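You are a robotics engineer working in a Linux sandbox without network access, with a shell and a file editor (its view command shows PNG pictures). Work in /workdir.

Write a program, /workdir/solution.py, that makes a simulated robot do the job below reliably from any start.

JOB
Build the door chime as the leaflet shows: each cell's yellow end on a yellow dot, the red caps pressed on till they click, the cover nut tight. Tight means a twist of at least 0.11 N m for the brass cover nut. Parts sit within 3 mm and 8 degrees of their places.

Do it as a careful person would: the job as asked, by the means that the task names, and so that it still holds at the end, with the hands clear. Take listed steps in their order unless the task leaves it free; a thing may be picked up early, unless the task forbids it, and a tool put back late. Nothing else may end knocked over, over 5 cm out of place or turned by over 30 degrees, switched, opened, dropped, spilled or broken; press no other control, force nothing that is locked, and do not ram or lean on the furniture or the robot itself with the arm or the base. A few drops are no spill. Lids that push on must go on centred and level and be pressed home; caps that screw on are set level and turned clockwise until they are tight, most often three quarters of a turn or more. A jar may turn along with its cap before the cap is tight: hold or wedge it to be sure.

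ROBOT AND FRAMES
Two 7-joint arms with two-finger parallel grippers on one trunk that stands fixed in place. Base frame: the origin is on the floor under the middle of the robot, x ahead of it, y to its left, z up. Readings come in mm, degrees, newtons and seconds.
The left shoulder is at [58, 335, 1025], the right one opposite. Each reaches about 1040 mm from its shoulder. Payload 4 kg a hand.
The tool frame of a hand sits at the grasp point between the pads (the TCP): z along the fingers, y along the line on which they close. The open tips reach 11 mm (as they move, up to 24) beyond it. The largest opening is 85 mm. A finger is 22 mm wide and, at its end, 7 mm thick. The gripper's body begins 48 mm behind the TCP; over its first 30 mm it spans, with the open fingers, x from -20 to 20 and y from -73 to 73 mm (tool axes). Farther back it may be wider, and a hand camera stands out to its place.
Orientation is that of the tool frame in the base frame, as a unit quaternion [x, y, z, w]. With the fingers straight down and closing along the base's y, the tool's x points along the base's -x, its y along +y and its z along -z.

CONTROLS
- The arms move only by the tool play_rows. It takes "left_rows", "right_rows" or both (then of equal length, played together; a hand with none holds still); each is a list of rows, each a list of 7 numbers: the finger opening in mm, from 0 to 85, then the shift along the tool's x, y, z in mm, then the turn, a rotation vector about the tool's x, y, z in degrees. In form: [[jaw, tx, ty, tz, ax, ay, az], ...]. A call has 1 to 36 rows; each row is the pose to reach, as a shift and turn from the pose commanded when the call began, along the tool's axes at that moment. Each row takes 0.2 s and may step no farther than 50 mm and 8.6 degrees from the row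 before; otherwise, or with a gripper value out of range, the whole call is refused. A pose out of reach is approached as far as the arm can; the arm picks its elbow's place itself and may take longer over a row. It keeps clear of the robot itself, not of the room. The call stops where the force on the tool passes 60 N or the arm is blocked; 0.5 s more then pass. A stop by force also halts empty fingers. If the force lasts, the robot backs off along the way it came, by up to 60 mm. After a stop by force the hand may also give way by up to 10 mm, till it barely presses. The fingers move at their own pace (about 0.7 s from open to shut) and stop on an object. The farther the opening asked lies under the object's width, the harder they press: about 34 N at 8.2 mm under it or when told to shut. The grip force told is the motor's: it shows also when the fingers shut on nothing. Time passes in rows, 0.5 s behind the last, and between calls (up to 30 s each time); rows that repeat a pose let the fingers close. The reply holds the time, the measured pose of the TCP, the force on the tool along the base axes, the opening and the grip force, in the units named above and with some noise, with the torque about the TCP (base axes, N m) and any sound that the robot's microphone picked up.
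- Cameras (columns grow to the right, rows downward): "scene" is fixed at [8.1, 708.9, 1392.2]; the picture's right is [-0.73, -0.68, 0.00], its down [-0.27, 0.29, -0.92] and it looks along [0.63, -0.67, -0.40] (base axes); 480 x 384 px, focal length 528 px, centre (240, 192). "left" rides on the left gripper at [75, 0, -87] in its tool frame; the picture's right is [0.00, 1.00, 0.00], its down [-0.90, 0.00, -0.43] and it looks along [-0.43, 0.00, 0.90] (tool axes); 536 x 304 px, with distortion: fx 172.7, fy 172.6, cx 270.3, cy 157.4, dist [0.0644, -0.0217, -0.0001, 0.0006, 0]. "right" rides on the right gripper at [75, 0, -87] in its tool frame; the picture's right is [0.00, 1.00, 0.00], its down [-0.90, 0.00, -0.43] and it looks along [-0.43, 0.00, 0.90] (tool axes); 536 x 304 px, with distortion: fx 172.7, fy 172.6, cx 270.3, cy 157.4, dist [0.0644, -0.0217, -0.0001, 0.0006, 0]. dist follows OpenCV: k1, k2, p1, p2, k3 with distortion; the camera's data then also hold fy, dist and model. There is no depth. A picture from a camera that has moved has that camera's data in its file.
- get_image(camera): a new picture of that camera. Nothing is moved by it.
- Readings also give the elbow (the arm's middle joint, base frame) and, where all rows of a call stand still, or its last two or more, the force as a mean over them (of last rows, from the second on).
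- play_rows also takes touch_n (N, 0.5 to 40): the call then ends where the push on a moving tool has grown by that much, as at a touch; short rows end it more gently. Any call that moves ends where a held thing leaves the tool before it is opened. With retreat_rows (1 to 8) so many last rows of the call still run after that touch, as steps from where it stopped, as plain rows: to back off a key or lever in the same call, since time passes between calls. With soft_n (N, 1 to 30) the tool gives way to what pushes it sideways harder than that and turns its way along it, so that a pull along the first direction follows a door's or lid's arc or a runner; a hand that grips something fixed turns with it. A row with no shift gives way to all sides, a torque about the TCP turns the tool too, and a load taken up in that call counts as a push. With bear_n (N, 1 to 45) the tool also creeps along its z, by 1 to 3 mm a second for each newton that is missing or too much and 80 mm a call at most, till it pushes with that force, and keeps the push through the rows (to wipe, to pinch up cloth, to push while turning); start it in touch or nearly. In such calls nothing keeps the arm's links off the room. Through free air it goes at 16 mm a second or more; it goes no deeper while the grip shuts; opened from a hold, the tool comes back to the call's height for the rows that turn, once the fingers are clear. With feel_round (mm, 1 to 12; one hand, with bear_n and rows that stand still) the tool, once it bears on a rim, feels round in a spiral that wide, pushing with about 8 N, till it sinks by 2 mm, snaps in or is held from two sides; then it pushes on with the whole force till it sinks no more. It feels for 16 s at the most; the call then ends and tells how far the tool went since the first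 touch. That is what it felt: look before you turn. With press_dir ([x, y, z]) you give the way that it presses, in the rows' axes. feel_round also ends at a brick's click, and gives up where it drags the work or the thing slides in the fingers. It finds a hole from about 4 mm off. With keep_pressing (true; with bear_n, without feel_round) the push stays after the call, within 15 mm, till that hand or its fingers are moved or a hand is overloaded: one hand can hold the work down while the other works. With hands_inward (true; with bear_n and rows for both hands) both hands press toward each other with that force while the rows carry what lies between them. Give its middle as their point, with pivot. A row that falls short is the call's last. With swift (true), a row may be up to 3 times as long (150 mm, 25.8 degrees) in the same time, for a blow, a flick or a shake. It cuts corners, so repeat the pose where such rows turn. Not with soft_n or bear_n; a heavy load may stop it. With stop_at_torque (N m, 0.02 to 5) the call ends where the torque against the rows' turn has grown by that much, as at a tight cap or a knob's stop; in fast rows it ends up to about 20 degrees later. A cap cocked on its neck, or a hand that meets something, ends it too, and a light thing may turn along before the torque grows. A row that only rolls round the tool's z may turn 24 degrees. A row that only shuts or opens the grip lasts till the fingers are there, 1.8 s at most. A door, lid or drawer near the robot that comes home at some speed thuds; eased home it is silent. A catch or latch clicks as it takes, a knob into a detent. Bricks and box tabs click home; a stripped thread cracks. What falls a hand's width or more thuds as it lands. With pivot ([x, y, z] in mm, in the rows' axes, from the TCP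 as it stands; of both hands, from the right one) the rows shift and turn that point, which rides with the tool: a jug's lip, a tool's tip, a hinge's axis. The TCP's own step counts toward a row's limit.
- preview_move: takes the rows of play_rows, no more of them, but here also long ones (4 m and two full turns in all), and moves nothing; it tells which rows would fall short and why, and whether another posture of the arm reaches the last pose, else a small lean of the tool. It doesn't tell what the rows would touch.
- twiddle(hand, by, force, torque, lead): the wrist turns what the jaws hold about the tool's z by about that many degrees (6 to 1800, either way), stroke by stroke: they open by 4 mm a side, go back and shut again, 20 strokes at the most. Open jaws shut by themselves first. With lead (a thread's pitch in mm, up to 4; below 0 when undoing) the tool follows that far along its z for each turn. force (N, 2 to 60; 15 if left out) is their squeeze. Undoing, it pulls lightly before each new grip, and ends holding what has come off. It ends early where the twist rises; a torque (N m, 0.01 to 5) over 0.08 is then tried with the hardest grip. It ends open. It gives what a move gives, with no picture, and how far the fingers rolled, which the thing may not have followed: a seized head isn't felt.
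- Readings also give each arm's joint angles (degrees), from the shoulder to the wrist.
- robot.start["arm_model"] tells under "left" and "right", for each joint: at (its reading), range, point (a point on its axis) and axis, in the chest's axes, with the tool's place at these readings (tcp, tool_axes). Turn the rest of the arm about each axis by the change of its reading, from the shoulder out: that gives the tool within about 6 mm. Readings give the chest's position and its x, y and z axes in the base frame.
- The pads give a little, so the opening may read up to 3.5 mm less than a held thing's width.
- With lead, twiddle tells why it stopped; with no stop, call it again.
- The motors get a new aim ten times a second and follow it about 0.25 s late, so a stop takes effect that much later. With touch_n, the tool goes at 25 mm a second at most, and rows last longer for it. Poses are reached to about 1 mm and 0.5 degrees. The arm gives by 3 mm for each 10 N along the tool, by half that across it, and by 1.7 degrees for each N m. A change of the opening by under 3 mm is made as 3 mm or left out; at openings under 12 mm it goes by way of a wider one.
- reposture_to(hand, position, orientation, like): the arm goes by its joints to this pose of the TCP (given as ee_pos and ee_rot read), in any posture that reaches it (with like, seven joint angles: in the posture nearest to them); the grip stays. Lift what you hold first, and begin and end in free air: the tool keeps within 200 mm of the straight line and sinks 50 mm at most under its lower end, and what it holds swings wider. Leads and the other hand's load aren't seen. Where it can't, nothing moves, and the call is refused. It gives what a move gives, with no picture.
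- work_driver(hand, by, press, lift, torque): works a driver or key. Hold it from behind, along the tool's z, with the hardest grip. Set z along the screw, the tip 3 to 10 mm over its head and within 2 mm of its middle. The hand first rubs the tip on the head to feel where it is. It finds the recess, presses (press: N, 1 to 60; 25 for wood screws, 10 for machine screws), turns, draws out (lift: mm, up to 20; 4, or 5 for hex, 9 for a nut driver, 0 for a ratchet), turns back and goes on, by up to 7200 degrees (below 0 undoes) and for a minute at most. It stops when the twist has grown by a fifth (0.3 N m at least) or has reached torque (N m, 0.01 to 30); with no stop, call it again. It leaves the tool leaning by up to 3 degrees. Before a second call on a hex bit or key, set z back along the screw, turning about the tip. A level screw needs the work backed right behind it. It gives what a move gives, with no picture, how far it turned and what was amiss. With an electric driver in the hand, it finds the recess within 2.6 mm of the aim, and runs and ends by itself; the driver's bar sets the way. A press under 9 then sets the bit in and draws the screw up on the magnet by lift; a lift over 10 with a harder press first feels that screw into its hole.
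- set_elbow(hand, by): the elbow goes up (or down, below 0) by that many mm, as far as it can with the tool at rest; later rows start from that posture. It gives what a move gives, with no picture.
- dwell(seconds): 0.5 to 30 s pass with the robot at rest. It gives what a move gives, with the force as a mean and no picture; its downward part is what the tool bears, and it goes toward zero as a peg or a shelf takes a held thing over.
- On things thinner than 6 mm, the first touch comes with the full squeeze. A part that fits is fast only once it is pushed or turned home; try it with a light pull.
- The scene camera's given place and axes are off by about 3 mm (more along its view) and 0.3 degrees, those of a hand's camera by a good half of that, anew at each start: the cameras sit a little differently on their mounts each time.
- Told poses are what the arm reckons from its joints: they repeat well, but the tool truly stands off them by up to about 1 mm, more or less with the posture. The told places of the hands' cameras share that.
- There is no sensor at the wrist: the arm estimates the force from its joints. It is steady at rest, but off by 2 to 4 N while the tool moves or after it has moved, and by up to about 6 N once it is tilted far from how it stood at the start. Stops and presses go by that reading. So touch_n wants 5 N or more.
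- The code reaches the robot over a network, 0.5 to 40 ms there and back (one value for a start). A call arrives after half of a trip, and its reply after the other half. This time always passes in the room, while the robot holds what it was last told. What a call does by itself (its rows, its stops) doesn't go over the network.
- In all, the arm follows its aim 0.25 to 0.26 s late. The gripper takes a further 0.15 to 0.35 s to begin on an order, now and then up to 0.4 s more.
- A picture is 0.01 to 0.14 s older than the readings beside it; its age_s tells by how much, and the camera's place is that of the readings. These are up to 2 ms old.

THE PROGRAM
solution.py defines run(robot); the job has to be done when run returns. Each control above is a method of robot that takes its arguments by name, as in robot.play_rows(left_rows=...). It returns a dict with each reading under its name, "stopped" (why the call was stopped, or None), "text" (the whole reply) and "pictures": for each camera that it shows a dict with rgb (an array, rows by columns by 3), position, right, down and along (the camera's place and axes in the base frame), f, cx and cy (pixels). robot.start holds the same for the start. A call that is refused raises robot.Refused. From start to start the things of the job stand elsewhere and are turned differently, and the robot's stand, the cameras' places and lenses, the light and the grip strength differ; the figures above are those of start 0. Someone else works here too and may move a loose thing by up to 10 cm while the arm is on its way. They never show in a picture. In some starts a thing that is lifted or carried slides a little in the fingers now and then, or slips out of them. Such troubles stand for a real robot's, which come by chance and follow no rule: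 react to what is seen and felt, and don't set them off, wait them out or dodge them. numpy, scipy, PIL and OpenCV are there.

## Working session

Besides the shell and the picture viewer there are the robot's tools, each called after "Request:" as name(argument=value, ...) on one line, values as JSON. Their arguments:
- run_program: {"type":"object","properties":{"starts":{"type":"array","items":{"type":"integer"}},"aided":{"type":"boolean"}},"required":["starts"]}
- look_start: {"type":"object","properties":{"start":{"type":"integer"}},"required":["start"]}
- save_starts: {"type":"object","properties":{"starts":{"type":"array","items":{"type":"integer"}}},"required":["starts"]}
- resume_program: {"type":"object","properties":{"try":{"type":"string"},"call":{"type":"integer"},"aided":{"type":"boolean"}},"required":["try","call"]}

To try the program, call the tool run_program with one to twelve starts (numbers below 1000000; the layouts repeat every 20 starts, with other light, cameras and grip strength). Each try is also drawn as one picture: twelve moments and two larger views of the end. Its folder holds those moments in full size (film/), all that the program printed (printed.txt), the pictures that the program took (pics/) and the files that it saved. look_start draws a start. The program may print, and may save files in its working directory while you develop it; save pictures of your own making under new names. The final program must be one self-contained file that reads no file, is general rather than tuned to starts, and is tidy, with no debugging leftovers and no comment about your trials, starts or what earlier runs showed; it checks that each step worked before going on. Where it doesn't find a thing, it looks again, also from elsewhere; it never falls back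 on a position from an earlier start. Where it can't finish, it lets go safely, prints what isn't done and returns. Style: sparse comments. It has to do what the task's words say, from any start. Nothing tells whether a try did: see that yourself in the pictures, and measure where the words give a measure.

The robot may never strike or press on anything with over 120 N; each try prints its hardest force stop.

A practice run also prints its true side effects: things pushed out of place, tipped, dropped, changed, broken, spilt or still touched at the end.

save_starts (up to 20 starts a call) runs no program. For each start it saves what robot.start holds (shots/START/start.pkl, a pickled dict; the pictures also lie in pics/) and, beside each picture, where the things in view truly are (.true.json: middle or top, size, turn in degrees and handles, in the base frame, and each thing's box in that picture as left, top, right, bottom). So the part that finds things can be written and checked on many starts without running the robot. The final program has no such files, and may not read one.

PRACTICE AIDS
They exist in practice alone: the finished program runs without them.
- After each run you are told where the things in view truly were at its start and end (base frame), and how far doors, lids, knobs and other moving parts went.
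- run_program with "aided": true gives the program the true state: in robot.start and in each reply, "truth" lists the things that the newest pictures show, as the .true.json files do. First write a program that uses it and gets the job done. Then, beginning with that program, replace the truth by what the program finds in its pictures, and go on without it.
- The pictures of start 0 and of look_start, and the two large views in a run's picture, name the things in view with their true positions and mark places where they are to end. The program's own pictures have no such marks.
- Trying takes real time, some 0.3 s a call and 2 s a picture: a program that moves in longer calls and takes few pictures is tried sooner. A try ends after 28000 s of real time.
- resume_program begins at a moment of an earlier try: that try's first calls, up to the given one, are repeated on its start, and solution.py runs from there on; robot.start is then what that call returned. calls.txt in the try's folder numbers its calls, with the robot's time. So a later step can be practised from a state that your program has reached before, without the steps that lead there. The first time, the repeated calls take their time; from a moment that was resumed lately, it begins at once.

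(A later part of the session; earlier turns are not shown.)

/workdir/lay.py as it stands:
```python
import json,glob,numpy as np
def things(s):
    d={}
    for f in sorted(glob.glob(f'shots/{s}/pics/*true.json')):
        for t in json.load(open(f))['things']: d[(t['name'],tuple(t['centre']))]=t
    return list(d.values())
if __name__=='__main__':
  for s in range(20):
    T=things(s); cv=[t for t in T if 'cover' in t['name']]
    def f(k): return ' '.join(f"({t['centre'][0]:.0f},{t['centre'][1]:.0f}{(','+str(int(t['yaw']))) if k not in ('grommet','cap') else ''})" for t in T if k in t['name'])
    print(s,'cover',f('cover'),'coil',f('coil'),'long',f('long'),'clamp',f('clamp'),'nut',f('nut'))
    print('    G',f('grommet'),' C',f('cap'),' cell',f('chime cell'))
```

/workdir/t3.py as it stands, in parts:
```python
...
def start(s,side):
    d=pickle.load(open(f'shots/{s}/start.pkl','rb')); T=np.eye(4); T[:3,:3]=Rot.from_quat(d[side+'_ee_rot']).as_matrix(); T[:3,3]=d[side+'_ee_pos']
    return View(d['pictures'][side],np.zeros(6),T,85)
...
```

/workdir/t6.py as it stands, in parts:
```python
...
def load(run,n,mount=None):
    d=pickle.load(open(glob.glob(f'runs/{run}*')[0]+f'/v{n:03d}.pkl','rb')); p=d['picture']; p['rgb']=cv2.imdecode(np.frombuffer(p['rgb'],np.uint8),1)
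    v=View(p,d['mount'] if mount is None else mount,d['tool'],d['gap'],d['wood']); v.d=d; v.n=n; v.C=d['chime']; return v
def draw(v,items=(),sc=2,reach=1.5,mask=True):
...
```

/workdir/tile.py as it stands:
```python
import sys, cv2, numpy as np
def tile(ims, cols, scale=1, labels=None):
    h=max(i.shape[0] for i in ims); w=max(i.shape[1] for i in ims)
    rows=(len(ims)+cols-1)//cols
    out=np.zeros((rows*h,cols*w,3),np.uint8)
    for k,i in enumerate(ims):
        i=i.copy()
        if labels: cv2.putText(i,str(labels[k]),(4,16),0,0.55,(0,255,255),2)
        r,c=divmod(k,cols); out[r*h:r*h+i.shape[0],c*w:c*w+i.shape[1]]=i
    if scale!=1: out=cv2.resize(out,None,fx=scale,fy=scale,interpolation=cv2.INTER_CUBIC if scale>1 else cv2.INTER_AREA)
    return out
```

```bash
cd /workdir && grep -n -B1 'blocked\|leant' runs/008_start5/log.txt | cut -c1-420; sed -n 1,48p runs/009_start4/log.txt | cut -c1-150; python3 - <<'E'
import pickle
s=pickle.load(open('shots/4/start.pkl','rb'))
for k,v in s.items():
    if k not in('pictures','text','arm_model'): print(k,v)
import pprint; pprint.pprint(s['arm_model']['right'],width=200,compact=True)
E
```

```text
485-[1047 c321]     r at [-360.48  -74.49  144.6 ] yaw -1 tilt 7.2 err [0.8  0.35 0.15] F [ 19.41   8.57 -18.3 ] gap 24.0 0.1 j7 115.1  
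486:[1048 c322]     r at [-367.28  -73.28  146.  ] yaw -1 tilt 8.1 err [ -6.4    1.38 -30.52] F [-0.3  2.6 -3.1] gap 24.0 0.0 j7 115.6  stops so far: 1 | stopped in row 1 (right hand): the arm was blocked (hand on the other arm); the commanded pose is now the measured one
[   3 c1]     l at [ 311.2  400.2 1125.4] yaw 34 tilt 0.2 err [1.2 0.2 0.5] F [ 0.  -1.2 -0.8] gap 85.3 0.1 j7 159.3  head pan, tilt: [-12.1, 47.9]
[   5 c2]     r at [ 400.2  -70.  1115. ] yaw 0 tilt 0.0 err [0.2 0.  0.1] F [-1.1 -0.4  0.7] gap 85.3 0.1 j7 117.1  head pan, tilt: [-12.1, 47.9]
[   6 c3]   view 1 right 
[  10 c4]     r at [-30.33   0.18  54.73] yaw 0 tilt 0.0 err [-0.33  0.18 -0.27] F [1.1 1.8 1. ] gap 0.0 20.1 j7 118.3  head pan, tilt: [-12.1, 47.9]
[  11 c5]     r at [-29.93   0.38  33.33] yaw 0 tilt 0.0 err [ 0.07  0.38 18.33] F [-0.69  2.5   3.1 ] gap 0.0 15.0 j7 116.8 {'touch_n': 7} head pan, 
[  13 c6]     r at [30.57 -0.15 98.43] yaw 0 tilt 0.0 err [ 0.57 -0.15  0.1 ] F [ 2.2  0.3 -1.5] gap 85.3 0.1 j7 126.0  head pan, tilt: [-12.1, 47.9]
[  14 c7]   view 2 right 
[  17 c8]     r at [29.47 -0.15 98.33] yaw -90 tilt 0.1 err [-0.53 -0.15  0.  ] F [0.1 1.8 0.2] gap 85.3 0.1 j7 48.5  head pan, tilt: [-12.1, 47.9]
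[  18 c9]   view 3 right 
[  21 c10]     r at [30.37 -0.05 98.13] yaw 180 tilt 0.2 err [ 0.37 -0.05 -0.2 ] F [0.1 2.2 0.7] gap 85.3 0.1 j7 -39.9  head pan, tilt: [-12.1, 47.9]
[  22 c11]   view 4 right 
[  25 c12]     r at [30.07 -0.35 98.03] yaw 90 tilt 0.1 err [ 0.07 -0.35 -0.3 ] F [-0.1  1.4 -0.9] gap 85.3 0.0 j7 -129.7  head pan, tilt: [-12.1, 47.
[  26 c13]   view 5 right 
[  26 c13] mount right [ 1.04 -0.78  1.59  0.08  0.02 -0.  ] [ 473.18 -135.87  904.8     0.      0.    -89.97] [0.9761904761904762, 0.9772727272727273
[  26 c13] dots [[0.0, 0.365855410695076], [0.3281988836824894, 0.0], [0.0, 0.3944314569234848], [0.36826268024742603, 0.0]]
[  30 c14]     r at [ 11.22 -11.48 118.7 ] yaw -103 tilt 0.1 err [-0.67  0.53  0.23] F [-1.2  0.5  0.2] gap 85.3 0.1 j7 6.8  head pan, tilt: [-12.1, 4
[  33 c15]     r at [ -0.08 -19.48 129.9 ] yaw -0 tilt 0.1 err [-0.08  0.52 -0.1 ] F [ 1.7  0.6 -0.1] gap 85.3 0.0 j7 105.1  head pan, tilt: [-12.1, 4
[  34 c16]   view 6 right 
[  36 c17]     r at [170.52 -10.05 130.6 ] yaw -16 tilt 0.3 err [ 0.52 -0.05  0.6 ] F [ 0.8 -0.6  1.8] gap 85.3 0.0 j7 106.7  head pan, tilt: [-12.1, 
[  37 c18]   view 7 right 
[  39 c19]     r at [218.63  -9.38 129.8 ] yaw -22 tilt 0.3 err [-71.37   0.62  -0.2 ] F [-0.4  0.2  3.6] gap 85.3 0.0 j7 108.3  the right upper arm l
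[  39 c20]   view 8 right 
[  41 c21]     r at [281.39 129.7  180.3 ] yaw -29 tilt 25.0 err [ 1.39 -0.3   0.3 ] F [-0.3 -0.2 -0.8] gap 85.3 0.0 j7 110.7  the right upper arm lea
[  42 c22]   view 9 right 
[  44 c23]     r at [190.39 129.44 180.4 ] yaw -19 tilt 25.1 err [ 0.39 -0.56  0.4 ] F [-1.1 -0.8 -0.3] gap 85.3 0.1 j7 110.1  head pan, tilt: [-12.1,
[  44 c24]   view 10 right 
[  46 c25]     r at [253.8  -68.59 202.6 ] yaw -41 tilt 11.9 err [-56.13  94.73 -17.5 ] F [1.6 0.8 1.7] gap 85.3 0.0 j7 91.6  the right upper arm lean
[  53 c26]     l at [-29.87  -0.77  55.3 ] yaw 0 tilt 0.3 err [ 0.13 -0.77  0.3 ] F [1.5 0.9 0.6] gap 0.0 19.5 j7 126.5  the right upper arm leant on 
[  55 c27]     l at [-30.07  -0.07  34.2 ] yaw 0 tilt 0.0 err [-0.07 -0.07 19.2 ] F [0.2 0.6 1.4] gap 0.0 15.2 j7 126.1 {'touch_n': 7} the right upper
[  56 c28]     l at [-30.27  -0.27  99.7 ] yaw 0 tilt 0.3 err [-0.27 -0.27  0.5 ] F [-0.2  0.8  1.8] gap 85.3 0.0 j7 127.1  the right upper arm leant 
[  57 c29]   view 11 left 
[  61 c30]     l at [-29.87   0.13  98.3 ] yaw 90 tilt 0.4 err [ 0.13  0.13 -0.9 ] F [0.6 0.2 1.1] gap 85.3 0.1 j7 43.6  the right upper arm leant on 
[  62 c31]   view 12 left 
[  65 c32]     l at [-29.87  -0.37  99.4 ] yaw 180 tilt 0.3 err [ 0.13 -0.37  0.2 ] F [1.2 0.8 1.3] gap 85.3 0.2 j7 -39.4  head pan, tilt: [-12.1, 47.
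[  65 c33]   view 13 left 
[  69 c34]     l at [-29.97   0.03  99.  ] yaw -90 tilt 0.3 err [ 0.03  0.03 -0.2 ] F [ 1.5 -0.   0.5] gap 85.3 0.0 j7 -122.5  head pan, tilt: [-12.1,
[  70 c35]   view 14 left 
[  70 c35] mount left [-0.96  0.06  0.78  0.01 -0.02  0.03] [ 473.72 -135.27  904.01   -0.     -0.    -90.16] [0.9686411149825784, 0.9809160305343512,
[  74 c36]     l at [-116.75   -6.54  118.99] yaw 103 tilt 0.2 err [-0.52 -0.13  0.51] F [1.  0.  0.3] gap 85.3 0.0 j7 37.2  the right upper arm leant
[  79 c37]     l at [-170.04  -10.08  130.19] yaw 0 tilt 0.2 err [-0.04 -0.08  0.19] F [ 1.7  0.1 -0.2] gap 85.3 0.1 j7 135.9  the right upper arm lea
[  80 c38]   view 15 left 
[  81 c39]     l at [-340.14  -10.65  129.99] yaw 2 tilt 0.2 err [-0.14 -0.65 -0.01] F [1.6 1.1 0.8] gap 85.3 0.0 j7 155.2  the right upper arm leant 
[  83 c40]   view 16 left 
[  85 c41]     l at [-419.92  130.13  170.49] yaw 15 tilt 25.0 err [0.08 0.13 0.49] F [-0.   0.8  1. ] gap 85.3 0.1 j7 145.2  head pan, tilt: [-12.1, 
[  86 c42]   view 17 left 
[  88 c43]     l at [-260.31   89.47  160.49] yaw 0 tilt 20.2 err [-0.31 -0.53  0.49] F [ 0.1 -0.4  0.8] gap 85.3 0.0 j7 142.6  head pan, tilt: [-12.1
[  88 c44]   view 18 left 
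[  88 c44] leaflet -634 -514 102
stopped None
time_s 0.0
left_ee_pos [544.1, -1.7, 1119.6]
left_ee_rot [-0.001, 1.0, -0.001, 0.0]
left_ft_force [0.0, 0.0, 0.0]
left_moment [0.0, 0.0, 0.0]
left_opening 85.3
left_grasp_force 0.2
left_joint angles [32.0, 43.5, -8.7, 28.5, 6.2, 108.1, 143.5]
left_elbow [308.1, 181.0, 1329.9]
right_ee_pos [322.5, -327.9, 1223.3]
right_ee_rot [0.0, 1.0, 0.0, 0.0]
right_ft_force [0.0, 0.0, 0.0]
right_moment [0.0, 0.0, 0.0]
right_opening 85.3
right_grasp_force 0.0
right_joint angles [102.7, -28.1, 54.5, 80.2, 25.0, 114.8, 139.5]
right_elbow [110.0, -517.1, 1398.1]
chest position [-0.0, -0.0, 1024.9]
chest axes [[1.0, -0.0002, 0.0], [0.0002, 1.0, 0.0], [0.0, 0.0, 1.0]]
head pan, tilt [-12.1, 47.9]
{'at': [102.65, -28.14, 54.53, 80.18, 25.04, 114.79, 139.49],
 'axis': [[0.0, 0.0, 1.0], [-0.9757, -0.219, 0.0], [-0.1033, 0.4602, -0.8818], [-0.7235, 0.5736, 0.3841], [-0.6902, -0.5893, -0.42], [-0.6494, 0.7605, 0.0001], [-0.0005, -0.0006, 1.0]],
 'point': [[60.0, -330.0, -128.4], [65.2, -328.8, 0.0], [93.2, -424.3, 185.5], [110.3, -517.4, 373.5], [249.6, -390.9, 463.5], [322.6, -328.4, 508.0], [322.5, -328.1, 340.5]],
 'range': [[-175.0, 175.0], [-126.0, 126.0], [-175.0, 175.0], [2.0, 145.0], [-175.0, 175.0], [-117.0, 117.0], [-175.0, 175.0]],
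 'slides': [False, False, False, False, False, False, False],
 'tcp': [322.6, -328.1, 198.5],
 'tool_axes': [[-1.0, 0.0003, -0.0005], [0.0003, 1.0, 0.0006], [0.0005, 0.0006, -1.0]]}
```

View /workdir/runs/009_start4/film.png

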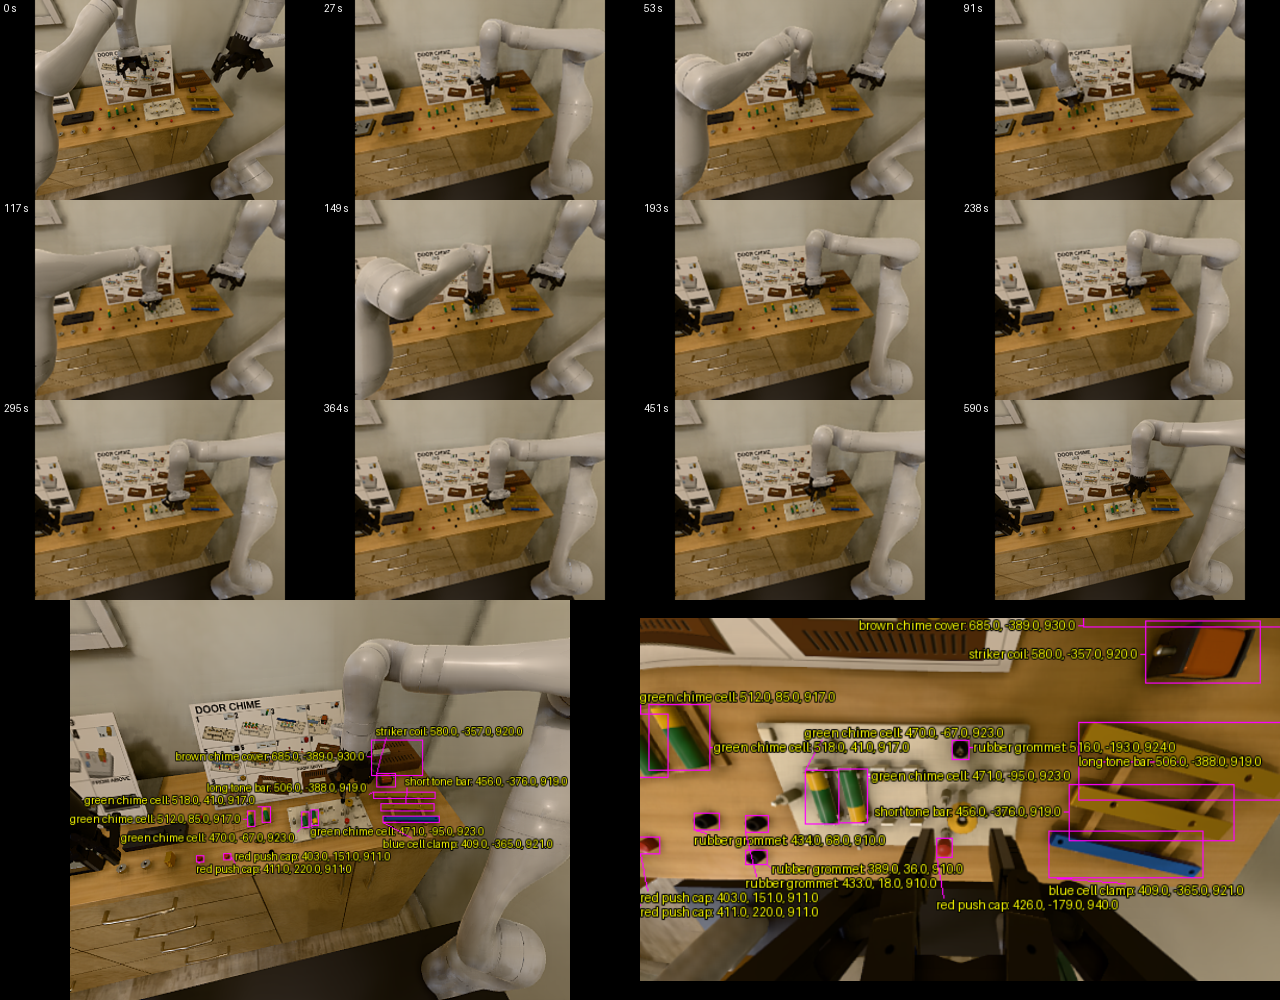

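```bash
cd /workdir && ls shots | tr '\n' ' '; python3 - <<'E'
import pickle,os
for k in sorted(map(int,os.listdir('shots'))):
    s=pickle.load(open(f'shots/{k}/start.pkl','rb'))
    print(k,*[f"| {s[h+'_ee_pos']} {[round(x,2) for x in s[h+'_ee_rot']]} {[round(x) for x in s[h+'_joint angles']]} e{[round(x) for x in s[h+'_elbow']]}" for h in ('left','right')])
E
python3 lay.py 2>/dev/null | head -24 | cut -c1-200
```

```text
0 1 10 11 12 13 14 15 16 17 18 19 2 3 4 5 6 7 8 9 0 | [404.9, 218.1, 1120.3] [0.0, 1.0, 0.0, 0.0] [-22, 11, -50, 85, 8, 88, 153] e[128, 366, 1439] | [420.0, -186.5, 1120.3] [0.0, 1.0, 0.0, -0.0] [-15, 16, -50, 80, 12, 90, 146] e[162, -366, 1432]
1 | [431.3, 158.2, 1147.4] [0.0, 1.0, 0.0, 0.0] [4, 15, -29, 72, 8, 94, 148] e[169, 329, 1431] | [412.3, -204.1, 1163.9] [0.0, 1.0, 0.0, 0.0] [-13, 12, -43, 75, 8, 96, 152] e[139, -356, 1437]
2 | [446.7, 108.9, 1120.4] [0.0, 1.0, 0.0, 0.0] [14, 20, -25, 70, 8, 91, 143] e[199, 303, 1421] | [317.4, -203.0, 1233.7] [0.0, 1.0, -0.0, 0.0] [54, -3, 26, 74, 1, 108, 152] e[56, -346, 1445]
3 | [457.0, 51.4, 1169.0] [0.0, 1.0, -0.0, 0.0] [28, 26, -14, 51, 6, 104, 141] e[224, 249, 1404] | [374.4, -267.0, 1155.1] [0.0, 1.0, 0.0, 0.0] [-57, 21, -96, 84, 21, 98, 143] e[130, -459, 1419]
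4 | [544.1, -1.7, 1119.6] [-0.0, 1.0, -0.0, 0.0] [32, 44, -9, 28, 6, 108, 144] e[308, 181, 1330] | [322.5, -327.9, 1223.3] [0.0, 1.0, 0.0, 0.0] [103, -28, 54, 80, 25, 115, 140] e[110, -517, 1398]
5 | [457.4, 46.8, 1210.0] [0.0, 1.0, 0.0, 0.0] [30, 29, -13, 38, 7, 113, 141] e[237, 233, 1394] | [377.2, -261.7, 1167.9] [0.0, 1.0, 0.0, 0.0] [-44, 6, -62, 81, 5, 96, 162] e[82, -363, 1444]
6 | [312.0, 208.3, 1202.6] [0.0, 1.0, -0.0, 0.0] [44, -5, 17, 82, 1, 102, 153] e[41, 356, 1444] | [449.8, -93.0, 1120.6] [0.0, 1.0, 0.0, 0.0] [18, 21, -21, 68, 8, 92, 143] e[205, -289, 1418]
7 | [432.1, 156.1, 1144.9] [0.0, 1.0, 0.0, -0.0] [-3, 17, -40, 72, 11, 95, 145] e[182, 343, 1427] | [408.6, -211.1, 1169.4] [0.0, 1.0, 0.0, 0.0] [-22, 13, -54, 74, 11, 98, 150] e[141, -371, 1436]
8 | [407.7, 210.9, 1120.0] [0.0, 1.0, 0.0, -0.0] [-19, 12, -47, 84, 8, 88, 152] e[133, 363, 1438] | [350.5, -136.7, 1192.7] [0.0, 1.0, 0.0, 0.0] [30, 6, -4, 74, 0, 101, 146] e[97, -315, 1444]
9 | [455.6, 59.8, 1200.4] [0.0, 1.0, 0.0, -0.0] [31, 26, -8, 44, 4, 110, 144] e[222, 240, 1403] | [353.2, -294.8, 1211.3] [0.0, 1.0, -0.0, -0.0] [104, -19, 68, 79, 19, 108, 149] e[101, -456, 1424]
10 | [400.9, 225.1, 1120.4] [0.0, 1.0, 0.0, 0.0] [-4, 7, -25, 86, 3, 88, 160] e[108, 340, 1443] | [361.5, -104.6, 1165.4] [0.0, 1.0, -0.0, 0.0] [36, 9, -1, 75, 0, 96, 143] e[116, -296, 1441]
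11 | [457.0, 47.5, 1179.7] [0.0, 1.0, 0.0, 0.0] [33, 26, -5, 48, 2, 106, 143] e[219, 234, 1402] | [387.6, -246.1, 1147.3] [0.0, 1.0, 0.0, -0.0] [-43, 11, -69, 83, 10, 93, 154] e[108, -388, 1439]
12 | [339.5, 161.7, 1167.7] [0.0, 1.0, 0.0, 0.0] [14, 2, -18, 82, 1, 96, 148] e[76, 332, 1445] | [338.1, -164.3, 1202.7] [0.0, 1.0, 0.0, -0.0] [26, 2, -4, 75, 0, 102, 149] e[78, -327, 1445]
13 | [418.7, 190.6, 1120.2] [0.0, 1.0, 0.0, 0.0] [2, 11, -24, 82, 5, 88, 154] e[139, 334, 1438] | [349.9, -138.6, 1207.4] [0.0, 1.0, 0.0, 0.0] [30, 6, -4, 71, 0, 104, 146] e[99, -314, 1443]
14 | [353.6, 128.0, 1204.4] [0.0, 1.0, 0.0, 0.0] [31, 7, -4, 70, 0, 103, 145] e[106, 308, 1442] | [332.3, -176.4, 1211.0] [0.0, 1.0, 0.0, 0.0] [29, 1, 0, 75, 0, 104, 151] e[69, -331, 1446]
15 | [342.9, 154.8, 1214.9] [0.0, 1.0, 0.0, 0.0] [30, 4, -2, 71, 0, 105, 148] e[88, 320, 1445] | [417.4, -192.1, 1156.5] [0.0, 1.0, 0.0, 0.0] [-6, 12, -35, 75, 7, 95, 152] e[144, -345, 1437]
16 | [360.3, 108.4, 1153.7] [0.0, 1.0, 0.0, 0.0] [38, 8, 3, 78, 0, 94, 144] e[110, 297, 1441] | [399.0, -228.9, 1120.5] [0.0, 1.0, 0.0, 0.0] [-41, 20, -80, 86, 19, 91, 142] e[154, -427, 1423]
17 | [339.8, 162.9, 1191.2] [-0.0, 1.0, 0.0, 0.0] [22, 2, -9, 78, 0, 100, 149] e[78, 329, 1445] | [436.5, -145.8, 1120.9] [-0.0, 1.0, 0.0, 0.0] [0, 18, -38, 75, 11, 90, 144] e[186, -337, 1426]
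18 | [442.5, 125.5, 1120.1] [0.0, 1.0, 0.0, 0.0] [9, 19, -28, 73, 9, 91, 144] e[192, 315, 1424] | [307.9, -216.3, 1239.7] [0.0, 1.0, 0.0, 0.0] [95, -10, 56, 75, 9, 110, 144] e[74, -396, 1440]
19 | [409.7, 208.7, 1120.1] [0.0, 1.0, -0.0, 0.0] [-32, 19, -72, 83, 18, 91, 142] e[168, 410, 1424] | [368.1, -76.7, 1182.3] [0.0, 1.0, 0.0, -0.0] [32, 13, -10, 67, 2, 100, 139] e[140, -286, 1436]
0 cover (783,-275,-90) coil (663,-235,-175) long (592,-294,-103) clamp (495,-272,-103) nut 
    G (520,269) (568,309) (483,90) (481,35)  C (690,348) (466,-29) (496,203)  cell (626,267,-90) (626,222,-90) (626,177,-90) (626,132,-90)
1 cover (683,-333,-89) coil (560,-252,41) long (496,-344,-94) clamp (397,-338,-94) nut 
    G (442,126) (368,5) (386,97) (379,158)  C (384,-31) (486,273) (457,77)  cell (519,209,-91) (518,164,-91) (518,119,-91) (517,74,-91)
2 cover (676,-343,-84) coil (569,-354,-4) long (517,-323,-85) clamp (418,-331,-85) nut 
    G (408,123) (441,258) (367,-54) (384,-174)  C (574,292) (387,39) (409,160)  cell (476,204,-80) (484,159,-80) (492,115,-80) (500,71,-80)
3 cover (674,-335,-89) coil (559,-274,98) long (489,-328,-97) clamp (390,-317,-97) nut 
    G (369,26) (442,216) (484,272) (384,75)  C (415,154) (382,144) (427,69)  cell (526,217,-90) (526,172,-90) (526,127,-90) (526,82,-90)
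4 cover (685,-389,-89) coil (580,-357,-3) long (506,-388,-103) clamp (409,-365,-103) nut 
    G (389,36) (383,-75) (434,68) (433,18)  C (403,151) (547,230) (411,220)  cell (499,176,-82) (505,131,-82) (512,87,-82) (518,42,-82)
5 cover (633,-325,-90) coil (515,-272,-167) long (452,-333,-85) clamp (353,-342,-85) nut 
    G (371,249) (328,-148) (397,79) (343,62)  C (379,185) (337,278) (327,-224)  cell (476,217,-90) (476,172,-90) (476,127,-90) (476,82,-90)
6 cover (620,-217,-86) coil (520,-225,0) long (477,-242,-88) clamp (378,-246,-88) nut 
    G (325,128) (333,-96) (603,379) (344,342)  C (358,408) (342,184) (429,378)  cell (453,317,-84) (458,272,-84) (463,227,-84) (468,183,-84)
7 cover (733,-225,-90) coil (600,-275,-5) long (543,-215,-96) clamp (444,-205,-96) nut 
    G (680,399) (609,371) (428,1) (527,368)  C (507,245) (437,285) (620,429)  cell (576,318,-90) (576,273,-90) (576,228,-90) (576,183,-90)
8 cover (734,-271,-90) coil (623,-256,143) long (564,-299,-90) clamp (465,-300,-90) nut 
    G (416,278) (432,-23) (515,336) (439,121)  C (509,171) (484,335) (431,89)  cell (576,267,-90) (576,222,-90) (576,177,-90) (576,132,-90)
9 cover (637,-378,-91) coil (506,-311,74) long (443,-389,-92) clamp (344,-386,-92) nut 
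    G (413,91) (379,84) (333,-93) (415,29)  C (398,240) (310,13) (368,177)  cell (471,156,-86) (475,111,-86) (478,66,-86) (481,22,-86)
10 cover (733,-275,-90) coil (619,-249,35) long (547,-270,-86) clamp (448,-277,-86) nut 
    G (500,172) (660,356) (452,318) (507,307)  C (484,266) (426,67) (652,314)  cell (564,295,-86) (567,250,-86) (571,205,-86) (574,160,-86)
11 cover (684,-337,-89) coil (570,-272,-123) long (487,-347,-95) clamp (389,-338,-95) nut 
    G (451,228) (467,68) (432,148) (396,115)  C (423,64) (372,271) (357,22)  cell (521,253,-89) (522,208,-89) (523,163,-89) (524,118,-89)
```

```bash
cd /workdir && python3 - <<'E'
from t6 import *
ims=[]
for run,n in [('009_start1',2),('009_start1',6),('009_start1',20),('009_start1',23),('009_start1',28),('009_start1',36),('009_start1',42),('009_start4',44)]:
    v=load(run,n); print(n,v.d['tag'])
    ims.append(draw(v,sc=1.75))
cv2.imwrite('mine/o.png',tile(ims,2,1))
E
```

```text
2 
6 
20 offer cell
23 offer cell
28 offer grommet
36 offer cap
42 offer nut
44 offer nut
```

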